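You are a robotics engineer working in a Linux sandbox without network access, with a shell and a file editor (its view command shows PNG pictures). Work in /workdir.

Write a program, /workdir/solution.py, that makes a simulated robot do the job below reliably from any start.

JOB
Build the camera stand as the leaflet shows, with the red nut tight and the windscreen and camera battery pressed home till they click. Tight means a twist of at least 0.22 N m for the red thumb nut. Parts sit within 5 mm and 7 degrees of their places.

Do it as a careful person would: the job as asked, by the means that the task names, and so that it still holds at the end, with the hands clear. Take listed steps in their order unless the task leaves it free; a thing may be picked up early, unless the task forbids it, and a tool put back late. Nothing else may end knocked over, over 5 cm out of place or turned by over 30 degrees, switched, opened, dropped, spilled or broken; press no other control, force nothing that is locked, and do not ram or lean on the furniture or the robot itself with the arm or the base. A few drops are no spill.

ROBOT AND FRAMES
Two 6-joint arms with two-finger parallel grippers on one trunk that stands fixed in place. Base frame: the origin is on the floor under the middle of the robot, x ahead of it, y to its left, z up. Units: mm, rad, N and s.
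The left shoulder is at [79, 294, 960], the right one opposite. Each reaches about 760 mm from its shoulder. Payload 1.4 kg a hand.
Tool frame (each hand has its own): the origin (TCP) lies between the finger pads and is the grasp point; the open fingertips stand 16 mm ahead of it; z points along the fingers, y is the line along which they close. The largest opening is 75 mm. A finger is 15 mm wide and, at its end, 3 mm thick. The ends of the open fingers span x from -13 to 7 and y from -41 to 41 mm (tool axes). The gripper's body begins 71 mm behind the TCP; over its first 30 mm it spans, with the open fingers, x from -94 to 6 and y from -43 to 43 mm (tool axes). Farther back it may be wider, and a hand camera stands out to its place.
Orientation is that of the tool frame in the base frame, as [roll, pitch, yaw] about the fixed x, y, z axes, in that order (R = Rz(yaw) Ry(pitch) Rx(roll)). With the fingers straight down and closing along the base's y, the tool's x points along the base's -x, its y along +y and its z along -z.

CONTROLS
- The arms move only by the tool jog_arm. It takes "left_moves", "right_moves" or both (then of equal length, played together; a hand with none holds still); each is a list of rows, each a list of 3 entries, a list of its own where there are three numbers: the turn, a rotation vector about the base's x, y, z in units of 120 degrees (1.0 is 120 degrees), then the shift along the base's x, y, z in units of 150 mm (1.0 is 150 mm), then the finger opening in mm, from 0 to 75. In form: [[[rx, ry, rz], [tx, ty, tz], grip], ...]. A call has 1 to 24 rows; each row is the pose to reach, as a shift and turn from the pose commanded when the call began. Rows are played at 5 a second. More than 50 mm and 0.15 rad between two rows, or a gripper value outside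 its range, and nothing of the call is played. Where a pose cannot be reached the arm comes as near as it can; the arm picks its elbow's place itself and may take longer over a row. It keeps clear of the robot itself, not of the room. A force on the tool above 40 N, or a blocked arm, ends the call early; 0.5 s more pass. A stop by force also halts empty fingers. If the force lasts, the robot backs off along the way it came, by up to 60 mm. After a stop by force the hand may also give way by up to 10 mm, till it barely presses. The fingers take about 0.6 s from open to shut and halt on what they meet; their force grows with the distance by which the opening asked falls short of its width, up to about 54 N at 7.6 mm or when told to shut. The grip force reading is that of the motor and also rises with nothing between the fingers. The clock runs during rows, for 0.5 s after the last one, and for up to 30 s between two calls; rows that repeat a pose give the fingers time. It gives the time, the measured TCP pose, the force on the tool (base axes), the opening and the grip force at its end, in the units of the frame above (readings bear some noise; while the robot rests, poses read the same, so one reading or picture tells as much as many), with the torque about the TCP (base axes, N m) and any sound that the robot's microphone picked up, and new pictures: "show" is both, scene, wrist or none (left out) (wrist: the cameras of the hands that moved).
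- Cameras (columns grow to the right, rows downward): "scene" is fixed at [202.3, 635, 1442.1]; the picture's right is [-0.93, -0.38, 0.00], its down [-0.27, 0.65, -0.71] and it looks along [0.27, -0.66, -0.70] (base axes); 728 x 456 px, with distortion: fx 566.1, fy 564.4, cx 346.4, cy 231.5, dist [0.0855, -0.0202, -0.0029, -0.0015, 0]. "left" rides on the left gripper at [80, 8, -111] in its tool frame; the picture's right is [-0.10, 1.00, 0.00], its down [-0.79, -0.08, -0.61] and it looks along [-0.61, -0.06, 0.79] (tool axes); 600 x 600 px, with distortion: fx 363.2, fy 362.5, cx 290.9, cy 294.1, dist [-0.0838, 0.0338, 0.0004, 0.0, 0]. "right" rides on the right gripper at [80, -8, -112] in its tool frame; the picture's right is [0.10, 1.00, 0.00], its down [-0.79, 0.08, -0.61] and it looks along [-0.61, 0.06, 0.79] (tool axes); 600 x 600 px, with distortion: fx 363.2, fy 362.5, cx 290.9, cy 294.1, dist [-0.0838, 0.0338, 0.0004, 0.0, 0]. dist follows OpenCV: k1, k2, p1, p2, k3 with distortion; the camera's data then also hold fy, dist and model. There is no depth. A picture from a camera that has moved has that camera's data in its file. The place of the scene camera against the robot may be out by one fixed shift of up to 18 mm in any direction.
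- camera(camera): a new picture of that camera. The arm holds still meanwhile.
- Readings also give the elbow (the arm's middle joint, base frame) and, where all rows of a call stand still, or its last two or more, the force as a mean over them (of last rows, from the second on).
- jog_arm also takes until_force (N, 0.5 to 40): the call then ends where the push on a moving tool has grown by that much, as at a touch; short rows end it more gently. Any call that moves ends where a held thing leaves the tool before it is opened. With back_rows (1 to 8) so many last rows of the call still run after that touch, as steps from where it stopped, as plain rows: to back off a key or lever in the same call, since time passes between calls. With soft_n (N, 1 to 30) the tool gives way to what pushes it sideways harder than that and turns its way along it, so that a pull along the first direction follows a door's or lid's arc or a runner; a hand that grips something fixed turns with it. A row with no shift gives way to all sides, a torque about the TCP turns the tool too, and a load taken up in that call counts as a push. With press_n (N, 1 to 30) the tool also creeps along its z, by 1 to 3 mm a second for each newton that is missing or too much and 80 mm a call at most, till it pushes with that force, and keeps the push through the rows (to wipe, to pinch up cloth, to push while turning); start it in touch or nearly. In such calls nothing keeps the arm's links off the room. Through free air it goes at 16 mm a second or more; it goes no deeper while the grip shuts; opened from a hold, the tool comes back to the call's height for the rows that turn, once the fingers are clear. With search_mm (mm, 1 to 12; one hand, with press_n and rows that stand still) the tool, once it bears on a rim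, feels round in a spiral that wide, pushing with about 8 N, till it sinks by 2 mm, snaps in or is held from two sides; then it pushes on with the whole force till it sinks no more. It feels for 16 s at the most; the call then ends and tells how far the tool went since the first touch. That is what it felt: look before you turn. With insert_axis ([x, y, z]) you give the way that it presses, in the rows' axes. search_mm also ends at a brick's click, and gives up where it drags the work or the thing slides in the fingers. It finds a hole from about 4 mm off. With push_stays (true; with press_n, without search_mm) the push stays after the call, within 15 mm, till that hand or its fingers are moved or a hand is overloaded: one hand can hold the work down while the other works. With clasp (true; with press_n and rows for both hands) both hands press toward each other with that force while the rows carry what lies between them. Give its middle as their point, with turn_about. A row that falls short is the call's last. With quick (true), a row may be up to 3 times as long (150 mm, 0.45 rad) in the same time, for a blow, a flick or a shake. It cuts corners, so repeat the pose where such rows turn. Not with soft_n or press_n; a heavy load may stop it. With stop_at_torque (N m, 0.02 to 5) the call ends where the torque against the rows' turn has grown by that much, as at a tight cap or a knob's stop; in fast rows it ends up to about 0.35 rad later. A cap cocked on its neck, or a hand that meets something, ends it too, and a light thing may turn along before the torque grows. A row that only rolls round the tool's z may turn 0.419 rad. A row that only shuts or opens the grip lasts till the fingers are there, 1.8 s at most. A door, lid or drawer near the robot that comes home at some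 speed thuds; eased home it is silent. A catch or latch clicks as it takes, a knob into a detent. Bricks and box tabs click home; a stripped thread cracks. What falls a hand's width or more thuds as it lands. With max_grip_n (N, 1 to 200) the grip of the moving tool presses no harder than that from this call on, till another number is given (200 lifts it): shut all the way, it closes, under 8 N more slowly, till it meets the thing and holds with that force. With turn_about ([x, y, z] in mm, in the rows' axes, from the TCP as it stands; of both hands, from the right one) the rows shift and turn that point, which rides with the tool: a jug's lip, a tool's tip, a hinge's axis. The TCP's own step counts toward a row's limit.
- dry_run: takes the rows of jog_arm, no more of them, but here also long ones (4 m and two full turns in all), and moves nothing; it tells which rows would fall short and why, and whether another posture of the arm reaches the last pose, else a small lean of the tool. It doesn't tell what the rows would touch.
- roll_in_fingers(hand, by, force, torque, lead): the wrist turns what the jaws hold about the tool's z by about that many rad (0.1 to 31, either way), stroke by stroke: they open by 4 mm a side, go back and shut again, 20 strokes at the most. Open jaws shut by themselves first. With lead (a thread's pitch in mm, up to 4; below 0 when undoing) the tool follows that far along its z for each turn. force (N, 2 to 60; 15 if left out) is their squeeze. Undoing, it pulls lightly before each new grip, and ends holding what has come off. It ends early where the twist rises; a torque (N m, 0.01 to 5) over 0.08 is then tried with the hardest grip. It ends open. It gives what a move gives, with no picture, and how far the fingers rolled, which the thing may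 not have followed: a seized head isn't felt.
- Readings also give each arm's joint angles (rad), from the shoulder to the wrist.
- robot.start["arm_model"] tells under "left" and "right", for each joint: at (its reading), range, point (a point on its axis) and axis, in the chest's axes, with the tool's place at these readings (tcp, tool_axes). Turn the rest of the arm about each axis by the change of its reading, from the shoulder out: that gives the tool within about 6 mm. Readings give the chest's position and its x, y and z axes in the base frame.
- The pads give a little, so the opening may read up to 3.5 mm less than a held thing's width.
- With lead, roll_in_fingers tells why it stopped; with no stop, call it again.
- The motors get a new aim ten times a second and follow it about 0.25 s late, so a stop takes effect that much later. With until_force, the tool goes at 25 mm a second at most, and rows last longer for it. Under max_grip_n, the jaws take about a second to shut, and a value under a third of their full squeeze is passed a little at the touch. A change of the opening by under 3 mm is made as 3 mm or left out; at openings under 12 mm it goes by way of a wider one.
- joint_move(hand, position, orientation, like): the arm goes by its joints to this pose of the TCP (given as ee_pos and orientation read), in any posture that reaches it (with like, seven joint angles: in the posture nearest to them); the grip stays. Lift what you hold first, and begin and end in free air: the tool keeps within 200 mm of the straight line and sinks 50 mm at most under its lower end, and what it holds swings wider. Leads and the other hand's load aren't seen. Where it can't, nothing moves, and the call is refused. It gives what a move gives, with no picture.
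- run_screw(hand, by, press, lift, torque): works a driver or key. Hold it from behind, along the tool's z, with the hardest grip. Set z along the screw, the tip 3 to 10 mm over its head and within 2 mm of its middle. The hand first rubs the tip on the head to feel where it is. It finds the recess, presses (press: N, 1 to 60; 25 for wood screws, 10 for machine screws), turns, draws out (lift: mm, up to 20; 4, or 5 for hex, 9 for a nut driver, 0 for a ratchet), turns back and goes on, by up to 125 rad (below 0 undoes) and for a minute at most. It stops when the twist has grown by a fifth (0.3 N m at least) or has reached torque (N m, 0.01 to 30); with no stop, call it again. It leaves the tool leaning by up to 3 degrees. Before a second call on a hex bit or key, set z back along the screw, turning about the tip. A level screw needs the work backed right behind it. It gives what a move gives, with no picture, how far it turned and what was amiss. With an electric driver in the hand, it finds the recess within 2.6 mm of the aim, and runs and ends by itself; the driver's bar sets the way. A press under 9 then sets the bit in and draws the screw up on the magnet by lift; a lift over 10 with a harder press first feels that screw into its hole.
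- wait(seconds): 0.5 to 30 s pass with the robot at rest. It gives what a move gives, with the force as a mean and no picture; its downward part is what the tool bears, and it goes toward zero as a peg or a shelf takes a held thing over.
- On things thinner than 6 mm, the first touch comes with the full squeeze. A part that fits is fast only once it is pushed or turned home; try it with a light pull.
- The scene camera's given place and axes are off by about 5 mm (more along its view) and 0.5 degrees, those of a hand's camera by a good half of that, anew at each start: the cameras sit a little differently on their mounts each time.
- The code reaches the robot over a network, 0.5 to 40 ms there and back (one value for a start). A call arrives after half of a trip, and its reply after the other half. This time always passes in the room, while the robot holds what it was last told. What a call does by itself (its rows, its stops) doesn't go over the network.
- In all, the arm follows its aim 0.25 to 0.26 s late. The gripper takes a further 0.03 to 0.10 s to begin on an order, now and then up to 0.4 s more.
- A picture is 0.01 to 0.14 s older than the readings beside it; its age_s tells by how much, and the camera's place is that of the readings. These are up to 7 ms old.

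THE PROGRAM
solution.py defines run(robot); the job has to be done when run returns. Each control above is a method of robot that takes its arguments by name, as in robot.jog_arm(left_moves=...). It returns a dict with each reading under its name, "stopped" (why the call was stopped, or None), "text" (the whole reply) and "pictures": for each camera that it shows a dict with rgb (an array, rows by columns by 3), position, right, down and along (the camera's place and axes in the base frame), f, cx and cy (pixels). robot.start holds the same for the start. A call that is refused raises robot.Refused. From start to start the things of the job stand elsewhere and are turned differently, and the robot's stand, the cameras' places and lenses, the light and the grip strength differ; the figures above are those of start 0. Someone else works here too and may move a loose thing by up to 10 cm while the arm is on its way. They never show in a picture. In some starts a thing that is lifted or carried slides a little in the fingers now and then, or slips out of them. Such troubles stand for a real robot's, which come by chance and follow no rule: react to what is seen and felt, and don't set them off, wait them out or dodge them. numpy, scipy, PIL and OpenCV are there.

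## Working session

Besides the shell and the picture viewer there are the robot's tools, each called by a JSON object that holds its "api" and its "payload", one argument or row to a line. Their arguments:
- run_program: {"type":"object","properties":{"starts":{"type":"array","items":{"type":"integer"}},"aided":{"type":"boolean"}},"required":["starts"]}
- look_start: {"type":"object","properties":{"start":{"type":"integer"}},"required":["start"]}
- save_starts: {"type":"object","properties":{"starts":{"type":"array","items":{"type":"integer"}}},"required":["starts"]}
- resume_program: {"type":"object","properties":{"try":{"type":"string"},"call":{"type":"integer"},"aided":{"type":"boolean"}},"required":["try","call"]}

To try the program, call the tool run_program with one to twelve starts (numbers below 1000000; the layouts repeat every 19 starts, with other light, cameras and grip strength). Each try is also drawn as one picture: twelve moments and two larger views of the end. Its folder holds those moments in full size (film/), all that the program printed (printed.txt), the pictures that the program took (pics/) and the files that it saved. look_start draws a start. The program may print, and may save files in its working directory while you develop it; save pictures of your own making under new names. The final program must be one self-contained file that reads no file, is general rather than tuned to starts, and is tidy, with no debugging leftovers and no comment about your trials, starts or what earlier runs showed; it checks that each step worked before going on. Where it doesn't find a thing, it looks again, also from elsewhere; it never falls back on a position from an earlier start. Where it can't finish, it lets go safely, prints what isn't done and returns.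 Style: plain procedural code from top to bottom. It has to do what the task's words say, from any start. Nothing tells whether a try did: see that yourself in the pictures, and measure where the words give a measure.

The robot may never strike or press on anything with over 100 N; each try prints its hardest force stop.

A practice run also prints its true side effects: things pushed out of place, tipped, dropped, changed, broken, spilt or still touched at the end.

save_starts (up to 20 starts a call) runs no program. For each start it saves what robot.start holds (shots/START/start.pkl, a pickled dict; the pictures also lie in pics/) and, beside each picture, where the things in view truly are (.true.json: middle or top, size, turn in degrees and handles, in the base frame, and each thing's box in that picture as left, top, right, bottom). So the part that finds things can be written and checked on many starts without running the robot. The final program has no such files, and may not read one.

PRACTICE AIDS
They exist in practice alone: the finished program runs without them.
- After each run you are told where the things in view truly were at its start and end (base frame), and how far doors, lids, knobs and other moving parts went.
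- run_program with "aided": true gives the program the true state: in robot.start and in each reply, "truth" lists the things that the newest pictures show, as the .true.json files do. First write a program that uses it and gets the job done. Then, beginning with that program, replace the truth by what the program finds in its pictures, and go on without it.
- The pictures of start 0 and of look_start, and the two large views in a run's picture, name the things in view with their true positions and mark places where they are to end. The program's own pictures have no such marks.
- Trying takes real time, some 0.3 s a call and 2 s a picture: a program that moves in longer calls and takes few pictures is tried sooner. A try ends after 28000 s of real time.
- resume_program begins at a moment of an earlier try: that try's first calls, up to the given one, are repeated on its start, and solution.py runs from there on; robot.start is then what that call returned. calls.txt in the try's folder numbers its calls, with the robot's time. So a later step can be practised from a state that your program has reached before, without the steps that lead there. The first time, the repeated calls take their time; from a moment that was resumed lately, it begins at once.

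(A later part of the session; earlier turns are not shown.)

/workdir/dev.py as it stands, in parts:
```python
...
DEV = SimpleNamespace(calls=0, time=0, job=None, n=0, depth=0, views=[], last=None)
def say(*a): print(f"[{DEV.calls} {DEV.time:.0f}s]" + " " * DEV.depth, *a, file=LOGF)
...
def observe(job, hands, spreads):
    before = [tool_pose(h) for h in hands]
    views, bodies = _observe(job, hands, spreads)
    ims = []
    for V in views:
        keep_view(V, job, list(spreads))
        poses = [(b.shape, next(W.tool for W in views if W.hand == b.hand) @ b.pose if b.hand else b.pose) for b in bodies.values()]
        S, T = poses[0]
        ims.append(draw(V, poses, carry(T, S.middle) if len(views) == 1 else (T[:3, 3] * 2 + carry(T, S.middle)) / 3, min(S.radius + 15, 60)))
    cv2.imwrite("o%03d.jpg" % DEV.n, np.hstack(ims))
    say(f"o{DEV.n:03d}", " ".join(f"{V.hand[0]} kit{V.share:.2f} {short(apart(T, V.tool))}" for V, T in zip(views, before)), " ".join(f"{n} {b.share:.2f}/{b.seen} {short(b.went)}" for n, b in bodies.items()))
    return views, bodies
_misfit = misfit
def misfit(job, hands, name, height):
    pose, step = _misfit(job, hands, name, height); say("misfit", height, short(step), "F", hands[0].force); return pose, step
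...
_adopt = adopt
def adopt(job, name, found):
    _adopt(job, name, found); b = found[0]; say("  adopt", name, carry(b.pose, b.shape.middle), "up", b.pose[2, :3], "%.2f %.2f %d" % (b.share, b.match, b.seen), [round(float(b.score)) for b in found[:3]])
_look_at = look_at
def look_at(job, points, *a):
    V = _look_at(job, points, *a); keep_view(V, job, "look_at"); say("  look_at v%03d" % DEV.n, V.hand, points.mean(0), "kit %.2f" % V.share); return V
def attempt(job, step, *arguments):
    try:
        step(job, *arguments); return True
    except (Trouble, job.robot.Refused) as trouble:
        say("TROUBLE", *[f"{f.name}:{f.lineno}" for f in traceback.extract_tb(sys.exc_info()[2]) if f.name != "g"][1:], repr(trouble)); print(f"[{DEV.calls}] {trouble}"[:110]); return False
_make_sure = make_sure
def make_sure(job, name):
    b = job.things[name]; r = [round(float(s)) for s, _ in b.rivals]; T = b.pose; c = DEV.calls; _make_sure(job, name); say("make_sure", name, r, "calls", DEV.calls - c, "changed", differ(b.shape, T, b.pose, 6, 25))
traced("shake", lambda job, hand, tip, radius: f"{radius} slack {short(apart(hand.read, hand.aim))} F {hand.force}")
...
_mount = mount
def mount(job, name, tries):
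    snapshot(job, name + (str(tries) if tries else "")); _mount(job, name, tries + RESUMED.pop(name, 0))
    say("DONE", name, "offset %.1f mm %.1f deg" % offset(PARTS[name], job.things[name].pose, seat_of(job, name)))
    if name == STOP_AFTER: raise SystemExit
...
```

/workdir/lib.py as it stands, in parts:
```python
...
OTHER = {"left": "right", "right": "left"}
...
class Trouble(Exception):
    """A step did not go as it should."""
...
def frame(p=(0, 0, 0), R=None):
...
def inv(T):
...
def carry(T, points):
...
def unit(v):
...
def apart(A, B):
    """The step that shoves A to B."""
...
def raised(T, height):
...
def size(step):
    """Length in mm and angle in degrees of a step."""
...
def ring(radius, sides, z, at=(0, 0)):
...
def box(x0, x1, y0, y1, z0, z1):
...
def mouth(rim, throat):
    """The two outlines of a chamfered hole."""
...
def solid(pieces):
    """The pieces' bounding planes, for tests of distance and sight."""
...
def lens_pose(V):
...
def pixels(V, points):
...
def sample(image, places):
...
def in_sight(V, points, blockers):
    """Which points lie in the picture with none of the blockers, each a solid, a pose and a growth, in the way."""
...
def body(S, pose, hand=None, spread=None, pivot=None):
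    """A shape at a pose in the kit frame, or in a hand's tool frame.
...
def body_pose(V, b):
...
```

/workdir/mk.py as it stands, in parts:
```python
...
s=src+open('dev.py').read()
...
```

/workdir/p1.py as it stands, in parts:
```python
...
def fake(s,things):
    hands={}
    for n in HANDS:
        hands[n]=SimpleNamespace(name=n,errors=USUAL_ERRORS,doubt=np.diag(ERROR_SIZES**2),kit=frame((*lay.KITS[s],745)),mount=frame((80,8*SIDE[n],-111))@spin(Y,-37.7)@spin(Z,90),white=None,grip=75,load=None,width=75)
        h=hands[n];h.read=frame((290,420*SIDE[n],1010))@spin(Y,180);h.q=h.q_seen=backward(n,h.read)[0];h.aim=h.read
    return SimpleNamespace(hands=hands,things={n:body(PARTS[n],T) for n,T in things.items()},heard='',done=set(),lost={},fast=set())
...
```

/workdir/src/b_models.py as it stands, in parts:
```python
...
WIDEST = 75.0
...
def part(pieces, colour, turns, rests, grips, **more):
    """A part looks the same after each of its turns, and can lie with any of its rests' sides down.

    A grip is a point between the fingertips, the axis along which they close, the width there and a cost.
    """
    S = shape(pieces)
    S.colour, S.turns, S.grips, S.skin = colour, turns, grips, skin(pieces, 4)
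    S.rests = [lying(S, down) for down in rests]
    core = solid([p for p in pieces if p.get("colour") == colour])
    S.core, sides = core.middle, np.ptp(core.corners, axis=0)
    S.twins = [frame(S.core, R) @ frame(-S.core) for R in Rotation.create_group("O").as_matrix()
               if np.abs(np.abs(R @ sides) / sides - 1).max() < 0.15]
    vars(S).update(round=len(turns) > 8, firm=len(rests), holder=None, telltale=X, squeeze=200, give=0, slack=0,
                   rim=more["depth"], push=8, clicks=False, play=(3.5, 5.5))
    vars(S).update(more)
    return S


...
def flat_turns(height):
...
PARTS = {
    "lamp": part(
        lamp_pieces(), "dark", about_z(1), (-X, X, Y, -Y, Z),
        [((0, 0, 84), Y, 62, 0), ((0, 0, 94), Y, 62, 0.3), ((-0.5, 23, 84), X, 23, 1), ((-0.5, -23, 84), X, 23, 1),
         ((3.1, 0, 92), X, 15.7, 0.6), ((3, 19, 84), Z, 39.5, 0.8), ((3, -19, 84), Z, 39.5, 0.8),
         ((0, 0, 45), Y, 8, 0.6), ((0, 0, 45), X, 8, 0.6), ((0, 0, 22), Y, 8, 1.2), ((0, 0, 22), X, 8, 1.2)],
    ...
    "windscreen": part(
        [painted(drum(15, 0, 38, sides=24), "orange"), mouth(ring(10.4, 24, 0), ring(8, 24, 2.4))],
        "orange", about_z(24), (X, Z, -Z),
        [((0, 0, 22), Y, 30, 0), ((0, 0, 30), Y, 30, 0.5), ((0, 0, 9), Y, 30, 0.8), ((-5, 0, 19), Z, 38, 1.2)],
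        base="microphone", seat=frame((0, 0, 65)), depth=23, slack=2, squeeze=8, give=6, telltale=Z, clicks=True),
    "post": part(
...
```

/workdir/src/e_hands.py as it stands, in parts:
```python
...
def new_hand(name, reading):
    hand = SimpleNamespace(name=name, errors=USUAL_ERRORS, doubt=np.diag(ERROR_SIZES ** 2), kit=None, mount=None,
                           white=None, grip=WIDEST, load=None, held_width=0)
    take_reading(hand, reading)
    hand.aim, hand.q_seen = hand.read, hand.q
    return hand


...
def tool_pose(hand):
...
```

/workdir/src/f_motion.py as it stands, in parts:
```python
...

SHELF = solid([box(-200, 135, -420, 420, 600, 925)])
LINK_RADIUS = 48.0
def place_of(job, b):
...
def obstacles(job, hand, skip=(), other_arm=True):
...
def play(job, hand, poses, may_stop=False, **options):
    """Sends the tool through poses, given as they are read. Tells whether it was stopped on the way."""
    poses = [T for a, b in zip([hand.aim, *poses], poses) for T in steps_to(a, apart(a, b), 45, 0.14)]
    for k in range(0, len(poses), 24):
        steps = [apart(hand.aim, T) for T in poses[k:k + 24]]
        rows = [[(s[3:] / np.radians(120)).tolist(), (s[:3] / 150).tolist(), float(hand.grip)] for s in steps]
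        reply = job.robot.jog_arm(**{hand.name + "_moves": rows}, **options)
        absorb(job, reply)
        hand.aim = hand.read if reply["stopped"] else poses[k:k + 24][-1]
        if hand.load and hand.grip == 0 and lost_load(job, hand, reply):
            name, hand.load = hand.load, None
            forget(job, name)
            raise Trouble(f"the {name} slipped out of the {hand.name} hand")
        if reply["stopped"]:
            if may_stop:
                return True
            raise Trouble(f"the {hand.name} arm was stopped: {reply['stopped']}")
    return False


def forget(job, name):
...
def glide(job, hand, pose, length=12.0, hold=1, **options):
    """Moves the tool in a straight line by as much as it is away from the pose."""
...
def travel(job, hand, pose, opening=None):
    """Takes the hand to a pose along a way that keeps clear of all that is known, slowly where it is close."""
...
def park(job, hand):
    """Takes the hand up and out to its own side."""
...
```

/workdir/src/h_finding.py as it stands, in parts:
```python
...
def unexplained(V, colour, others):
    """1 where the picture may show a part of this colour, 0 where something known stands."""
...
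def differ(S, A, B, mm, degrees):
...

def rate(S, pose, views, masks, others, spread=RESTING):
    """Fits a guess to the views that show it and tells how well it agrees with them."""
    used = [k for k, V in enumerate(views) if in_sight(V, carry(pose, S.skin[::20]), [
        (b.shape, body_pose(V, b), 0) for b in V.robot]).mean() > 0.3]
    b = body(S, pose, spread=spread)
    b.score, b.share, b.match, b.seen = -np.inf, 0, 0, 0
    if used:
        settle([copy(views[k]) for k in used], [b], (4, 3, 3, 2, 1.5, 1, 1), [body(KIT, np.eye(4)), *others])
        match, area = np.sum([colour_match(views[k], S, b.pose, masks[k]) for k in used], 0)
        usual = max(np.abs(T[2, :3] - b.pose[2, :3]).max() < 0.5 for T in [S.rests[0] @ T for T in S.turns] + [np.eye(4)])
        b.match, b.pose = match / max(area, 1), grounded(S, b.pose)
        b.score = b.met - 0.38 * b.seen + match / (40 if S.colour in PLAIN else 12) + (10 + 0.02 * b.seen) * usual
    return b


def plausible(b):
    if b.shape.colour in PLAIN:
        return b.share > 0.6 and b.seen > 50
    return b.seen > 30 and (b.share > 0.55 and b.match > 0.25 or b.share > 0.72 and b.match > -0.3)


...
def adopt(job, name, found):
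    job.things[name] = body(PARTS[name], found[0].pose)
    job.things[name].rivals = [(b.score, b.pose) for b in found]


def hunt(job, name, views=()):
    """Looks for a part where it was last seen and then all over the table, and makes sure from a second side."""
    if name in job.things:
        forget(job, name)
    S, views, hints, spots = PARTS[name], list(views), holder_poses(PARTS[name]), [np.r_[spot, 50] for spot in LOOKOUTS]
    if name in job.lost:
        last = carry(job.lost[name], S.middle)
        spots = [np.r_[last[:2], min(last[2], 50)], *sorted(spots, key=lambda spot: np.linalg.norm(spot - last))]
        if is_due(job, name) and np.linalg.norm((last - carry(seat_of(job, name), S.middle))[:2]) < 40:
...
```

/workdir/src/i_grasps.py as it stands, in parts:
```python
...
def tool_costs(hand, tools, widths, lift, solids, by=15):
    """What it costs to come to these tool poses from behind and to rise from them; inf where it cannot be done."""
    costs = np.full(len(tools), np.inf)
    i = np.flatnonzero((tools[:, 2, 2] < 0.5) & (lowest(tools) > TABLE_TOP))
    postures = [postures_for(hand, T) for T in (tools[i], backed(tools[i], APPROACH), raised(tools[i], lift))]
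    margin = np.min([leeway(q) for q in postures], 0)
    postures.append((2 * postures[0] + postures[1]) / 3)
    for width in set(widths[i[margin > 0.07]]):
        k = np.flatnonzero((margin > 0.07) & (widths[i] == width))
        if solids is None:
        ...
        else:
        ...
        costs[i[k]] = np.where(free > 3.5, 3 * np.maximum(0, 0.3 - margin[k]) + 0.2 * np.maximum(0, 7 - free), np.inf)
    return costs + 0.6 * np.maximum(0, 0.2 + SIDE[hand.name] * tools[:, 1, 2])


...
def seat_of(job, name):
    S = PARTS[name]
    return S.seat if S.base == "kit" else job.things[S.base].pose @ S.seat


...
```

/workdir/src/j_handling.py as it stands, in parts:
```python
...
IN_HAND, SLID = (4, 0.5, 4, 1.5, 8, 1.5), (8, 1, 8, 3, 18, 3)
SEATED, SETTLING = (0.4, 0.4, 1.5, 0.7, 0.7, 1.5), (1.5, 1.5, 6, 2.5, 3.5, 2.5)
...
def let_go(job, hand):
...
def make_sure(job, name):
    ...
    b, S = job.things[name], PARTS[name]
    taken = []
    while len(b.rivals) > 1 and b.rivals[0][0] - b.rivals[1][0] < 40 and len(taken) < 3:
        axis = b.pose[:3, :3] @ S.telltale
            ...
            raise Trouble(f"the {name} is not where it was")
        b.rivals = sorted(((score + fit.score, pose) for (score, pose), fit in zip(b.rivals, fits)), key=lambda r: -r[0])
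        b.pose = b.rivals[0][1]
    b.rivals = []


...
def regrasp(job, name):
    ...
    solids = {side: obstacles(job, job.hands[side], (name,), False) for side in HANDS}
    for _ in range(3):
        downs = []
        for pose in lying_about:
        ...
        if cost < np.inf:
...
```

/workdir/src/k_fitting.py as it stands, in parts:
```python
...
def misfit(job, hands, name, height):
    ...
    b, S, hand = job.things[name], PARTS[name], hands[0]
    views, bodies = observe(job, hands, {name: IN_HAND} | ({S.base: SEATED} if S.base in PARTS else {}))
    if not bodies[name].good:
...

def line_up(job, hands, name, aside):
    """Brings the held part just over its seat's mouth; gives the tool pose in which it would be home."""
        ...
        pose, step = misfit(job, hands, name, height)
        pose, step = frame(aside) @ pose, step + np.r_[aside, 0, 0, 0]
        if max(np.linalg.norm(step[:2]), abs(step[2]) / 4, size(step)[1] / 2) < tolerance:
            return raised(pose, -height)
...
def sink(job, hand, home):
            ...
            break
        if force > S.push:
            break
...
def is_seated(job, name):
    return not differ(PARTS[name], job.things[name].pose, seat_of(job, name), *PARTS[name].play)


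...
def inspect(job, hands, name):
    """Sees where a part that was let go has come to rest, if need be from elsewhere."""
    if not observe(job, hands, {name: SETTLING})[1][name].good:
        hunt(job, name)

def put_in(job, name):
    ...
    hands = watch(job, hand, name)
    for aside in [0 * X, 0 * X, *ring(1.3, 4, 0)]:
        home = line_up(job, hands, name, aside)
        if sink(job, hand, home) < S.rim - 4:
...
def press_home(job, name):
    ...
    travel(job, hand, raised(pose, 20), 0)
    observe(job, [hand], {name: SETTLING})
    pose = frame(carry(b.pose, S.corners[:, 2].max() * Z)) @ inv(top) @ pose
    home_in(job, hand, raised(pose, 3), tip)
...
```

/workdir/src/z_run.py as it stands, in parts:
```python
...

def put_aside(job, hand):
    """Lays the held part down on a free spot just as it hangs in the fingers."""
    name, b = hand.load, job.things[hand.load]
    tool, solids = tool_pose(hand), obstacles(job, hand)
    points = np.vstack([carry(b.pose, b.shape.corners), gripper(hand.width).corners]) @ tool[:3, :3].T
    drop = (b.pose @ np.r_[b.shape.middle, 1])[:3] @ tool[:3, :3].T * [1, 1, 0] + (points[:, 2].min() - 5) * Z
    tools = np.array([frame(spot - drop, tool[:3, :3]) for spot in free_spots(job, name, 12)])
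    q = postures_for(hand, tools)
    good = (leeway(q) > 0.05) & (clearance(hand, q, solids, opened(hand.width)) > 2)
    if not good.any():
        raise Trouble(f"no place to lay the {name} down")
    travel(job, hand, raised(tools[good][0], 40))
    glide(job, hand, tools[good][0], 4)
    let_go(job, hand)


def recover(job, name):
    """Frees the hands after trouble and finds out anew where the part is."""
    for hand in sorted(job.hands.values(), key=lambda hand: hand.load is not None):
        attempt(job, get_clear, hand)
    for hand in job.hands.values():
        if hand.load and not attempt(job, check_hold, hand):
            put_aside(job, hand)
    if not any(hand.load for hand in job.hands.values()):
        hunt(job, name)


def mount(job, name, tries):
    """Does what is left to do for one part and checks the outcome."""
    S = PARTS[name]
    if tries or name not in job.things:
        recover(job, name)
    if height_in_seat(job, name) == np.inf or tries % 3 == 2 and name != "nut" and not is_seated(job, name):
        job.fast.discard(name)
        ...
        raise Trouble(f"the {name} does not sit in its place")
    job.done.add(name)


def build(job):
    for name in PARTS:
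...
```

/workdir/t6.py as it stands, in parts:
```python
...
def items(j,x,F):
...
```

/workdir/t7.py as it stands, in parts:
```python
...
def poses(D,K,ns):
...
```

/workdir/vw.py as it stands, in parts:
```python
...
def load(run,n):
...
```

View /workdir/tmp/m.png

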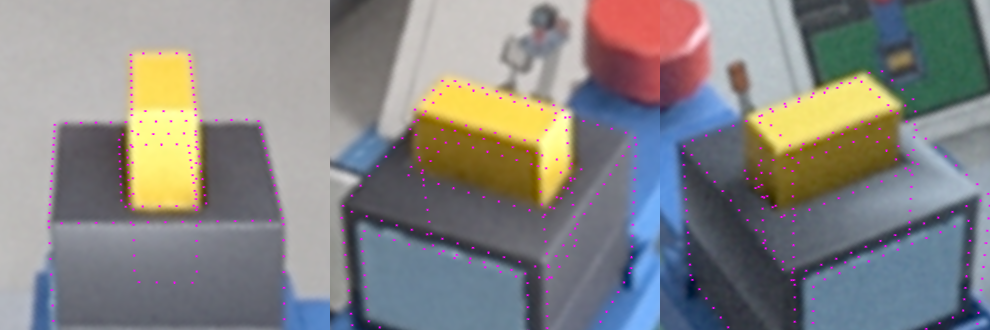

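```bash
cd /workdir; cat > ed.py <<'E'
def sub(f,*pairs):
    f='/workdir/'+f;s=open(f).read()
    for a,b in zip(pairs[::2],pairs[1::2]):
        assert s.count(a)==1,(f,a,s.count(a));s=s.replace(a,b)
    open(f,'w').write(s)
def cut(f,a,b,new):
    f='/workdir/'+f;s=open(f).read();i=s.index(a);j=s.index(b,i) if b else len(s);open(f,'w').write(s[:i]+new+s[j:])
E
python - <<'E'
from ed import *
sub('src/f_motion.py','SHELF = solid([box(-200, 135, -420, 420, 600, 925)])','SHELF = solid([box(-200, 163, -600, 600, 600, 872), box(-200, 135, -420, 420, 600, 925)])',
'''        hand.aim = hand.read if reply["stopped"] else poses[k:k + 24][-1]
''','''        aim, short = poses[k:k + 24][-1], "out of reach" in reply["text"]
        bumped, hand.leans = "leant on" in reply["text"] and not hand.leans, "leant on" in reply["text"]
        hand.aim = hand.read if reply["stopped"] or short and size(apart(hand.read, aim))[0] > 6 else aim
''','''            raise Trouble(f"the {hand.name} arm was stopped: {reply['stopped']}")
''','''            raise Trouble(f"the {hand.name} arm was stopped: {reply['stopped']}")
        if bumped or short and size(apart(hand.read, aim))[0] > 20:
            raise Trouble(f"the {hand.name} arm does not get through")
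''')
sub('src/e_hands.py','white=None, grip=WIDEST, load=None, held_width=0)','white=None, grip=WIDEST, load=None, held_width=0, leans=False, shunned=[])')
sub('src/i_grasps.py','''    return costs + 0.6 * np.maximum''','''    for T in hand.shunned:
        costs += 2.5 * ((np.linalg.norm(tools[:, :3, 3] - T[:3, 3], axis=1) < 60)
                        & ((tools[:, :3, :3] * T[:3, :3]).sum((1, 2)) > 2.85))
    return costs + 0.6 * np.maximum''')
sub('src/h_finding.py','''def rate(S, pose''','''def hollow_match(V, S, pose):
    """For a part that is open at the bottom only: from 1 if the end in view fits that to -1 if it does not."""
    top = S.corners[:, 2].max()
    facing = unit(carry(inv(pose), lens_pose(V)[:3, 3]) - S.middle)[2]
    middle, rim = (carry(pose, ring(radius, 16, top * (facing > 0))) for radius in (4, 12.5))
    if abs(facing) < 0.45 or not in_sight(V, middle, [(b.shape, body_pose(V, b), 0) for b in V.robot]).all():
        return 0
    inner, outer = (sample(V.rgb, pixels(V, points))[:, 0] + 4 for points in (middle, rim))
    return -np.sign(facing) * np.clip((np.log(np.median(outer) / np.percentile(inner, 20)) - 0.16) / 0.1, -1, 1)


def rate(S, pose''','''(10 + 0.02 * b.seen) * usual
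''','''(10 + 0.02 * b.seen) * usual
        if S.hollow:
            b.score += 80 * sum(hollow_match(views[k], S, b.pose) for k in used)
''')
sub('src/b_models.py','telltale=Z, clicks=True)','telltale=Z, clicks=True,\n        hollow=True)','push=8, clicks=False,','push=8, clicks=False, hollow=False,','push=22','push=28')
sub('src/j_handling.py','''    while len(b.rivals) > 1 and b.rivals[0][0] - b.rivals[1][0] < 40 and len(taken) < 3:''','''    while len(b.rivals) > 1 and b.rivals[0][0] - b.rivals[1][0] < (100 if S.hollow else 45) and len(taken) < 3:''')
sub('src/h_finding.py','''    job.things[name].rivals = [(b.score, b.pose) for b in found]
''','''    job.things[name].rivals = [(b.score, b.pose) for b in found]
    if PARTS[name].hollow:
        over = found[0].pose @ flat_turns(2 * PARTS[name].middle[2])[2]
        if all(differ(PARTS[name], over, b.pose, 6, 25) for b in found):
            job.things[name].rivals.insert(1, (found[0].score, over))
''')
sub('src/k_fitting.py','''    return not differ(PARTS[name], job.things[name].pose, seat_of(job, name), *PARTS[name].play)
''','''    S = PARTS[name]
    return not differ(S, job.things[name].pose, seat_of(job, name), *((5, 9) if name in job.fast else S.play))
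''','''    if not observe(job, hands, {name: SETTLING})[1][name].good:
''','''    if not observe(job, hands, with_base(name, SETTLING))[1][name].good:
''','''observe(job, hands, {name: IN_HAND} | ({S.base: SEATED} if S.base in PARTS else {}))''','observe(job, hands, with_base(name, IN_HAND))',
'''def misfit(''','''def with_base(name, spread):
    return ({PARTS[name].base: SEATED} if PARTS[name].base in PARTS else {}) | {name: spread}


def misfit(''','''    observe(job, [hand], {name: SETTLING})
    pose = frame(''','''    observe(job, [hand], with_base(name, SETTLING))
    pose = frame(''',
'def line_up(job, hands, name, aside):','def line_up(job, hands, name):','''        pose, step = frame(aside) @ pose, step + np.r_[aside, 0, 0, 0]
''','','''    for aside in [0 * X, 0 * X, *ring(1.3, 4, 0)]:
        home = line_up(job, hands, name, aside)''','''    for _ in range(3):
        home = line_up(job, hands, name)''','        if force > S.push:','        if force > S.push or hand.force[2] > 30:')
cut('src/z_run.py','def put_aside(','def mount(','''def put_aside(job, hand):
    """Lays the held part down on a free spot: on one of its sides if the hand can do that, else as it hangs."""
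    name, b = hand.load, job.things[hand.load]
    S, hanging = b.shape, frame(R=place_of(job, b)[:3, :3])
    hanging = frame(-carry(hanging, S.middle) * [1, 1, 0] - carry(hanging, S.corners)[:, 2].min() * Z) @ hanging
    tools = np.array([raised(frame(spot), height) @ turned @ rest @ T @ inv(b.pose)
                      for height in (3, 10, 25) for rest, turns in [*[(rest, S.turns) for rest in S.rests], (hanging, [np.eye(4)])]
                      for spot in free_spots(job, name, 6) for turned in about_z(12) for T in turns]).reshape(-1, 4, 4)
    costs = tool_costs(hand, tools, np.full(len(tools), hand.held_width), 30, None, 10)
    for k in np.flatnonzero(costs < np.inf):
        if tool_costs(hand, tools[k:k + 1], np.array([hand.held_width]), 30, obstacles(job, hand, (), False), 10) < np.inf:
            park(job, job.hands[OTHER[hand.name]])
            travel(job, hand, raised(tools[k], 30))
            glide(job, hand, raised(tools[k], -2), 4)
            return let_go(job, hand)
    raise Trouble(f"there is no place to lay the {name} down")


def recover(job, name, tries):
    """Frees the hands after trouble and finds out anew where the part is."""
    for hand in sorted(job.hands.values(), key=lambda hand: hand.load is not None):
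        hand.shunned.append(tool_pose(hand))
        attempt(job, get_clear, hand)
    for hand in job.hands.values():
        if hand.load and (not attempt(job, check_hold, hand) or tries % 2 == 0 and PARTS[name].firm):
            put_aside(job, hand)
    if not any(hand.load for hand in job.hands.values()):
        hunt(job, name)


''')
sub('src/z_run.py','''    if tries or name not in job.things:
        recover(job, name)
''','''    if tries:
        recover(job, name, tries)
    elif name not in job.things:
        hunt(job, name)
''','''    job.done.add(name)
''','''    job.done.add(name)
    for hand in job.hands.values():
        hand.shunned = []
''')
sub('p1.py','load=None,width=75)','load=None,width=75,shunned=[])')
sub('dev.py','poses = [(b.shape, next(W.tool for W in views if W.hand == b.hand) @ b.pose if b.hand else b.pose) for b in bodies.values()]','poses = [(b.shape, next(W.tool for W in views if W.hand == b.hand) @ b.pose if b.hand else b.pose) for b in bodies.values()][::-1]')
E
python mk.py; python k4.py | cut -c1-260 | grep -o "^..\|win [^|]*|\|[a-z]* NONE" | paste -sd' ' | fold -w 250; python p1.py | grep -o "^..\|[a-z]* FAIL\|[a-z]* . w[0-9]*S" | paste -sd' '
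```

```text
 0 win 0.2 0.88/0.8 m108|  1 win 1.1 0.95/0.7 m50|  2 win 5.3 0.61/0.8 m78 BAD|  3 win 0.9 0.87/0.9 m93|  4 win 1.1 0.99/0.8 m1|  5 win 1.1 0.96/0.4 m10|  6 win 0.9 0.95/0.8 m0|  7 win 1.2 0.97/0.8 m29|  8 win 1.1 0.99/0.8 m0| lam NONE  9 win 1.1 0.8
9/0.7 m26| 11 win 0.4 0.87/0.8 m272| 12 win 0.6 0.89/0.8 m229| 13 win 1.1 0.92/0.8 m235| 15 win 1.2 0.92/0.8 m16|
la  0  1  2 arm l w32S  3  4  5 win r w30S  6  7  8  9 lam l w62S 11 12 13 15
```

```bash
cd /workdir; python - <<'E'
from ed import *
sub('src/h_finding.py','''        if S.hollow:
            b.score += 80 * sum(hollow_match(views[k], S, b.pose) for k in used)
''','')
cut('src/h_finding.py','def adopt(','def hunt(','''def adopt(job, name, found):
    """Enters a part at its likeliest pose, along with the rival poses."""
    S, best = PARTS[name], found[0]
    job.things[name] = body(S, best.pose)
    job.things[name].rivals = ([(0, best.pose @ T) for T in flat_turns(2 * S.middle[2])[::2]] if S.hollow else
                               [(b.score, b.pose) for b in found])


''')
sub('src/b_models.py',''', mouth(ring(10.4, 24, 0), ring(8, 24, 2.4))],
        "orange", about_z(24), (X, Z, -Z),''','''], "orange", about_z(24), (X, -Z, Z),''')
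sub('src/j_handling.py','< (100 if S.hollow else 45) and','< 45 and','''        b.rivals = sorted(((score + fit.score, pose) for (score, pose), fit in zip(b.rivals, fits)), key=lambda r: -r[0])
''','''        b.rivals = sorted(((score + (40 * hollow_match(V, S, fit.pose) if S.hollow else fit.score), pose)
                           for (score, pose), fit in zip(b.rivals, fits)), key=lambda rival: -rival[0])
''')
sub('dev.py','say("make_sure", name, r,','say("make_sure", name, r, DEV.hollow,')
sub('dev.py','_make_sure = make_sure','''_hollow_match = hollow_match; DEV.hollow = []
def hollow_match(V, S, pose):
    h = _hollow_match(V, S, pose); DEV.hollow.append(round(float(h), 1)); return h
_make_sure = make_sure''')
E
grep -n -A4 '"windscreen": part' src/b_models.py; python mk.py; python k4.py | cut -c1-260 | grep -o "^..\|win [^|]*|\|[a-z]* NONE" | paste -sd' ' | fold -w 250; python - <<'E'
from vw import *
S=PARTS['windscreen']
for r,n in (('026_start2',41),('026_start0',43)):
    V=load(r,n);others=[body(PARTS[n],t[2]) for n,t in V.things.items() if n!='windscreen'];mask=unexplained(V,'orange',others)
    for T in flat_turns(38)[::2]:
        b=rate(S,V.things['windscreen'][2]@T,[V],[mask],others);print(b.share,b.match,plausible(b),hollow_match(V,S,b.pose))
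E
```

```text
164:    "windscreen": part(
165-        [painted(drum(15, 0, 38, sides=24), "orange")], "orange", about_z(24), (X, -Z, Z),
166-        [((0, 0, 22), Y, 30, 0), ((0, 0, 30), Y, 30, 0.5), ((0, 0, 9), Y, 30, 0.8), ((-5, 0, 19), Z, 38, 1.2)],
167-        base="microphone", seat=frame((0, 0, 65)), depth=23, slack=2, squeeze=8, give=6, telltale=Z, clicks=True,
168-        hollow=True),
 0 win 0.4 0.97/0.9 m1|  1 win 1.2 0.97/0.7 m1|  2 win 1.6 0.99/0.8 m0|  3 win 1.3 0.94/0.9 m0|  4 win 1.2 0.97/0.7 m16|  5 win 1.0 0.96/0.4 m0|  6 win 0.9 0.95/0.8 m0|  7 win 1.0 0.98/0.8 m3|  8 win 1.1 0.99/0.8 m0| lam NONE  9 win 1.2 0.93/0.8 m2| 
11 win 1.1 0.93/0.8 m2| 12 win 1.1 0.90/0.8 m1| 13 win 1.0 0.94/0.8 m1| 15 win 1.0 0.94/0.8 m0|
0.9562043795620438 -0.23689888979009452 True -1.0
0.9562043795620438 -0.2368988897900946 True 1.0
0.9806451612903225 0.8410351927758942 True 1.0
0.9806451612903225 0.8410351927758944 True -1.0
```

```bash
cd /workdir; python - <<'E'
from ed import *
sub('src/h_finding.py','return b.seen > 30 and (b.share > 0.55 and b.match > 0.25 or b.share > 0.72 and b.match > -0.3)','return b.seen > 30 and any(b.share > share and b.match > match for share, match in ((0.55, 0.25), (0.72, -0.3), (0.88, -0.6)))')
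E
python mk.py
```

```text
(no output)
```

{"api": "run_program", "payload": {
  "starts": [20,21,22,25,27,28,29,31]
}}

```text
start 20: the program ran to its end; ended at 876 s after 396 calls; force stops 0; side effects: none; picture: runs/028_start20/film.png
truly, at the start (base frame, mm): silver post middle [553.0, 175.0, 839.0], turned -90.0 degrees; blue camera arm middle [508.0, 364.0, 753.0], turned -172.0 degrees; black camera middle [395.0, -182.0, 775.0], turned -6.0 degrees; small lamp middle [587.0, -120.0, 757.0], turned 35.0 degrees; white diffuser middle [478.0, -255.0, 770.0], turned -90.0 degrees; silver microphone middle [568.0, -270.0, 789.0], turned -90.0 degrees; red thumb nut middle [304.0, 15.0, 756.0], turned 109.0 degrees; yellow camera battery middle [455.0, -325.0, 748.0], turned -77.0 degrees; orange windscreen middle [314.0, -86.0, 759.0], turned -120.0 degrees; stand plate middle [448.0, 0.0, 767.0], turned -90.0 degrees; grey kit board middle [458.0, 0.0, 755.0], turned -90.0 degrees
truly, at the end (base frame, mm): silver post middle [509.0, 0.0, 847.0], turned -90.0 degrees; blue camera arm middle [463.0, 0.0, 923.0], turned -90.0 degrees; black camera middle [427.0, 0.0, 933.0], turned -90.0 degrees; small lamp middle [510.0, 76.0, 805.0], turned -91.0 degrees; white diffuser middle [503.0, 76.0, 845.0], turned -91.0 degrees; silver microphone middle [510.0, -76.0, 797.0], turned -87.0 degrees; red thumb nut middle [508.0, 0.0, 939.0], turned 120.0 degrees; yellow camera battery middle [427.0, 0.0, 959.0], turned -90.0 degrees; orange windscreen middle [510.0, -76.0, 836.0], turned 85.0 degrees
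The camera stand is built.

start 21: the program ran to its end; ended at 929 s after 433 calls; force stops 0; side effects: none; picture: runs/028_start21/film.png
truly, at the start (base frame, mm): silver post middle [603.0, 275.0, 839.0], turned -90.0 degrees; blue camera arm middle [577.0, 376.0, 755.0], turned -173.0 degrees; black camera middle [363.0, -56.0, 774.0], turned -101.0 degrees; small lamp middle [635.0, -12.0, 757.0], turned -26.0 degrees; white diffuser middle [528.0, -155.0, 770.0], turned -90.0 degrees; silver microphone middle [618.0, -170.0, 789.0], turned -90.0 degrees; red thumb nut middle [357.0, 239.0, 756.0], turned -43.0 degrees; yellow camera battery middle [498.0, -289.0, 746.0], turned 54.0 degrees; orange windscreen middle [364.0, 110.0, 759.0], turned 1.0 degrees; stand plate middle [498.0, 100.0, 767.0], turned -90.0 degrees; grey kit board middle [508.0, 100.0, 755.0], turned -90.0 degrees
truly, at the end (base frame, mm): silver post middle [559.0, 100.0, 847.0], turned -90.0 degrees; blue camera arm middle [513.0, 100.0, 923.0], turned -90.0 degrees; black camera middle [478.0, 100.0, 933.0], turned -91.0 degrees; silver microphone middle [560.0, 24.0, 797.0], turned -44.0 degrees; red thumb nut middle [557.0, 100.0, 939.0], turned -33.0 degrees; yellow camera battery middle [477.0, 100.0, 959.0], turned 88.0 degrees; orange windscreen middle [560.0, 24.0, 836.0], turned 44.0 degrees
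The camera stand is built.

start 22: the program ran to its end; ended at 1288 s after 597 calls; force stops 0; side effects: none; picture: runs/028_start22/film.png
truly, at the start (base frame, mm): silver post middle [553.0, 275.0, 839.0], turned -90.0 degrees; blue camera arm middle [398.0, 380.0, 755.0], turned 92.0 degrees; black camera middle [392.0, -80.0, 775.0], turned 61.0 degrees; small lamp middle [569.0, 120.0, 757.0], turned 150.0 degrees; white diffuser middle [478.0, -155.0, 770.0], turned -90.0 degrees; silver microphone middle [568.0, -170.0, 789.0], turned -90.0 degrees; red thumb nut middle [427.0, 247.0, 756.0], turned 136.0 degrees; yellow camera battery middle [562.0, -276.0, 746.0], turned 118.0 degrees; orange windscreen middle [293.0, 59.0, 759.0], turned -147.0 degrees; stand plate middle [448.0, 100.0, 767.0], turned -90.0 degrees; grey kit board middle [458.0, 100.0, 755.0], turned -90.0 degrees; stand leaflet middle [751.0, 95.0, 873.0], turned -91.0 degrees
truly, at the end (base frame, mm): silver post middle [509.0, 100.0, 847.0], turned -90.0 degrees; blue camera arm middle [463.0, 100.0, 923.0], turned -91.0 degrees; black camera middle [428.0, 101.0, 933.0], turned -91.0 degrees; small lamp middle [510.0, 176.0, 805.0], turned -91.0 degrees; white diffuser middle [503.0, 176.0, 845.0], turned -91.0 degrees; silver microphone middle [511.0, 24.0, 797.0], turned -75.0 degrees; red thumb nut middle [508.0, 100.0, 939.0], turned 121.0 degrees; yellow camera battery middle [427.0, 101.0, 959.0], turned -91.0 degrees; orange windscreen middle [511.0, 24.0, 836.0], turned -176.0 degrees; stand plate middle [449.0, 100.0, 767.0], turned -90.0 degrees
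[107] the lamp does not come to lie well in a hand
[325] the post does not show in the left hand
The camera stand is built.

start 25: the program ran to its end; ended at 914 s after 413 calls; force stops 0; side effects: none; picture: runs/028_start25/film.png
truly, at the start (base frame, mm): silver post middle [553.0, 275.0, 839.0], turned -90.0 degrees; blue camera arm middle [408.0, 429.0, 754.0], turned -172.0 degrees; black camera middle [291.0, 38.0, 774.0], turned -161.0 degrees; small lamp middle [594.0, 152.0, 757.0], turned -13.0 degrees; white diffuser middle [478.0, -155.0, 770.0], turned -90.0 degrees; silver microphone middle [568.0, -170.0, 789.0], turned -90.0 degrees; red thumb nut middle [300.0, 191.0, 756.0], turned -31.0 degrees; yellow camera battery middle [369.0, -220.0, 749.0], turned 46.0 degrees; orange windscreen middle [299.0, 104.0, 759.0], turned 86.0 degrees; stand plate middle [448.0, 100.0, 767.0], turned -90.0 degrees; grey kit board middle [458.0, 100.0, 755.0], turned -90.0 degrees; stand leaflet middle [738.0, 100.0, 873.0], turned -90.0 degrees
truly, at the end (base frame, mm): silver post middle [509.0, 100.0, 847.0], turned -90.0 degrees; blue camera arm middle [463.0, 99.0, 923.0], turned -90.0 degrees; black camera middle [427.0, 99.0, 933.0], turned -90.0 degrees; small lamp middle [509.0, 176.0, 805.0], turned -88.0 degrees; white diffuser middle [503.0, 175.0, 845.0], turned -88.0 degrees; silver microphone middle [510.0, 24.0, 797.0], turned -88.0 degrees; yellow camera battery middle [427.0, 99.0, 959.0], turned 90.0 degrees; orange windscreen middle [510.0, 24.0, 836.0], turned 52.0 degrees; stand plate middle [448.0, 100.0, 767.0], turned -90.0 degrees
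[95] the diffuser does not sit in its place
The camera stand is built.

start 27: the program ran to its end; ended at 1017 s after 462 calls; force stops 0; side effects: none; picture: runs/028_start27/film.png
truly, at the start (base frame, mm): silver post middle [603.0, 325.0, 839.0], turned -90.0 degrees; blue camera arm middle [598.0, 417.0, 755.0], turned 115.0 degrees; black camera middle [459.0, -27.0, 774.0], turned -115.0 degrees; small lamp middle [694.0, 71.0, 773.0], turned -180.0 degrees; white diffuser middle [528.0, -105.0, 770.0], turned -90.0 degrees; silver microphone middle [618.0, -120.0, 789.0], turned -90.0 degrees; red thumb nut middle [370.0, -3.0, 756.0], turned 158.0 degrees; yellow camera battery middle [379.0, -154.0, 751.0], turned 95.0 degrees; orange windscreen middle [350.0, 61.0, 759.0], turned -171.0 degrees; stand plate middle [498.0, 150.0, 767.0], turned -90.0 degrees; grey kit board middle [508.0, 150.0, 755.0], turned -90.0 degrees
truly, at the end (base frame, mm): silver post middle [559.0, 151.0, 847.0], turned -90.0 degrees; blue camera arm middle [513.0, 151.0, 923.0], turned -90.0 degrees; black camera middle [478.0, 151.0, 933.0], turned -90.0 degrees; small lamp middle [559.0, 226.0, 805.0], turned -90.0 degrees; white diffuser middle [553.0, 226.0, 845.0], turned 90.0 degrees; silver microphone middle [560.0, 75.0, 797.0], turned -30.0 degrees; red thumb nut middle [557.0, 151.0, 939.0], turned 110.0 degrees; yellow camera battery middle [477.0, 151.0, 959.0], turned -88.0 degrees; orange windscreen middle [560.0, 75.0, 836.0], turned -176.0 degrees; stand plate middle [498.0, 150.0, 767.0], turned -90.0 degrees; grey kit board middle [508.0, 150.0, 755.0], turned -90.0 degrees
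[69] a pose is out of the left arm's reach
[80] a pose is out of the left arm's reach
[131] the diffuser does not sit in its place
The camera stand is built.

start 28: the program ran to its end; ended at 120 s after 58 calls; force stops 0; side effects: none; picture: runs/028_start28/film.png
truly, at the start (base frame, mm): silver post middle [553.0, 325.0, 839.0], turned -90.0 degrees; blue camera arm middle [458.0, 424.0, 755.0], turned -87.0 degrees; black camera middle [308.0, -7.0, 774.0], turned -172.0 degrees; small lamp middle [591.0, 236.0, 757.0], turned 168.0 degrees; white diffuser middle [478.0, -105.0, 770.0], turned -90.0 degrees; silver microphone middle [568.0, -120.0, 789.0], turned -90.0 degrees; red thumb nut middle [278.0, 290.0, 751.0], turned -15.0 degrees; yellow camera battery middle [616.0, -120.0, 751.0], turned -18.0 degrees; orange windscreen middle [410.0, 292.0, 759.0], turned 68.0 degrees; stand plate middle [448.0, 150.0, 767.0], turned -90.0 degrees; grey kit board middle [458.0, 150.0, 755.0], turned -90.0 degrees
truly, at the end (base frame, mm): silver post middle [553.0, 325.0, 839.0], turned -90.0 degrees; blue camera arm middle [458.0, 424.0, 755.0], turned -87.0 degrees; black camera middle [308.0, -7.0, 774.0], turned -172.0 degrees; small lamp middle [591.0, 236.0, 757.0], turned 168.0 degrees; white diffuser middle [478.0, -105.0, 770.0], turned -90.0 degrees; silver microphone middle [568.0, -120.0, 789.0], turned -90.0 degrees; red thumb nut middle [278.0, 290.0, 751.0], turned -15.0 degrees; yellow camera battery middle [616.0, -120.0, 751.0], turned -18.0 degrees; orange windscreen middle [410.0, 292.0, 759.0], turned 68.0 degrees; stand plate middle [448.0, 150.0, 767.0], turned -90.0 degrees; grey kit board middle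 [458.0, 150.0, 755.0], turned -90.0 degrees
[19] no grasp leads the lamp to its place
[25] no grasp leads the lamp to its place
[31] no grasp leads the lamp to its place
[37] no grasp leads the lamp to its place
[43] no grasp leads the lamp to its place
[49] no grasp leads the lamp to its place
[55] no grasp leads the lamp to its place
[55] giving up on the lamp
Not done: lamp, diffuser, microphone, windscreen, post, arm, nut, camera, battery

start 29: the program ran to its end; ended at 1166 s after 544 calls; force stops 0; side effects: none; picture: runs/028_start29/film.png
truly, at the start (base frame, mm): silver post middle [603.0, 175.0, 839.0], turned -90.0 degrees; blue camera arm middle [545.0, 308.0, 755.0], turned 39.0 degrees; black camera middle [355.0, 22.0, 774.0], turned -31.0 degrees; small lamp middle [629.0, -94.0, 757.0], turned -28.0 degrees; white diffuser middle [528.0, -255.0, 770.0], turned -90.0 degrees; silver microphone middle [618.0, -270.0, 789.0], turned -90.0 degrees; red thumb nut middle [455.0, 154.0, 756.0], turned -32.0 degrees; yellow camera battery middle [557.0, -272.0, 751.0], turned -179.0 degrees; orange windscreen middle [343.0, -166.0, 759.0], turned 153.0 degrees
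truly, at the end (base frame, mm): silver post middle [559.0, 0.0, 847.0], turned -90.0 degrees; blue camera arm middle [513.0, 1.0, 923.0], turned -91.0 degrees; black camera middle [477.0, 1.0, 933.0], turned -91.0 degrees; small lamp middle [559.0, 76.0, 805.0], turned -90.0 degrees; white diffuser middle [553.0, 76.0, 845.0], turned -90.0 degrees; silver microphone middle [560.0, -76.0, 797.0], turned -90.0 degrees; red thumb nut middle [557.0, 0.0, 939.0], turned 2.0 degrees; yellow camera battery middle [477.0, 1.0, 959.0], turned 89.0 degrees; orange windscreen middle [560.0, -76.0, 836.0], turned 168.0 degrees
[337] the camera slipped out of the right hand
[436] the camera does not come to lie well in a hand
The camera stand is built.

start 31: the program ran to its end; ended at 567 s after 216 calls; force stops 0; side effects: none; picture: runs/028_start31/film.png
truly, at the start (base frame, mm): silver post middle [503.0, 225.0, 839.0], turned -90.0 degrees; blue camera arm middle [398.0, 335.0, 755.0], turned 9.0 degrees; black camera middle [246.0, -10.0, 774.0], turned -141.0 degrees; small lamp middle [508.0, -55.0, 776.0], turned -30.0 degrees; white diffuser middle [428.0, -205.0, 770.0], turned -90.0 degrees; silver microphone middle [518.0, -220.0, 789.0], turned -90.0 degrees; red thumb nut middle [279.0, 202.0, 756.0], turned 75.0 degrees; yellow camera battery middle [263.0, -133.0, 751.0], turned -70.0 degrees; orange windscreen middle [226.0, -71.0, 757.0], turned -137.0 degrees; stand plate middle [398.0, 50.0, 767.0], turned -90.0 degrees; grey kit board middle [408.0, 50.0, 755.0], turned -90.0 degrees; stand leaflet middle [698.0, 11.0, 873.0], turned -88.0 degrees
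truly, at the end (base frame, mm): silver post middle [503.0, 225.0, 839.0], turned -90.0 degrees; blue camera arm middle [399.0, 335.0, 755.0], turned 9.0 degrees; black camera middle [246.0, -10.0, 774.0], turned -141.0 degrees; small lamp middle [459.0, 126.0, 805.0], turned -90.0 degrees; white diffuser middle [453.0, 125.0, 865.0], turned -90.0 degrees; silver microphone middle [518.0, -220.0, 789.0], turned -90.0 degrees; yellow camera battery middle [263.0, -133.0, 751.0], turned -70.0 degrees; orange windscreen middle [226.0, -71.0, 757.0], turned -137.0 degrees
[113] the diffuser does not sit in its place
[123] the diffuser is not where it was
[131] the diffuser is not where it was
[162] no grasp leads the diffuser to its place
[172] the diffuser is not where it was
[180] no grasp leads the diffuser to its place
[213] no grasp leads the diffuser to its place
[213] giving up on the diffuser
Not done: diffuser, microphone, windscreen, post, arm, nut, camera, battery
```

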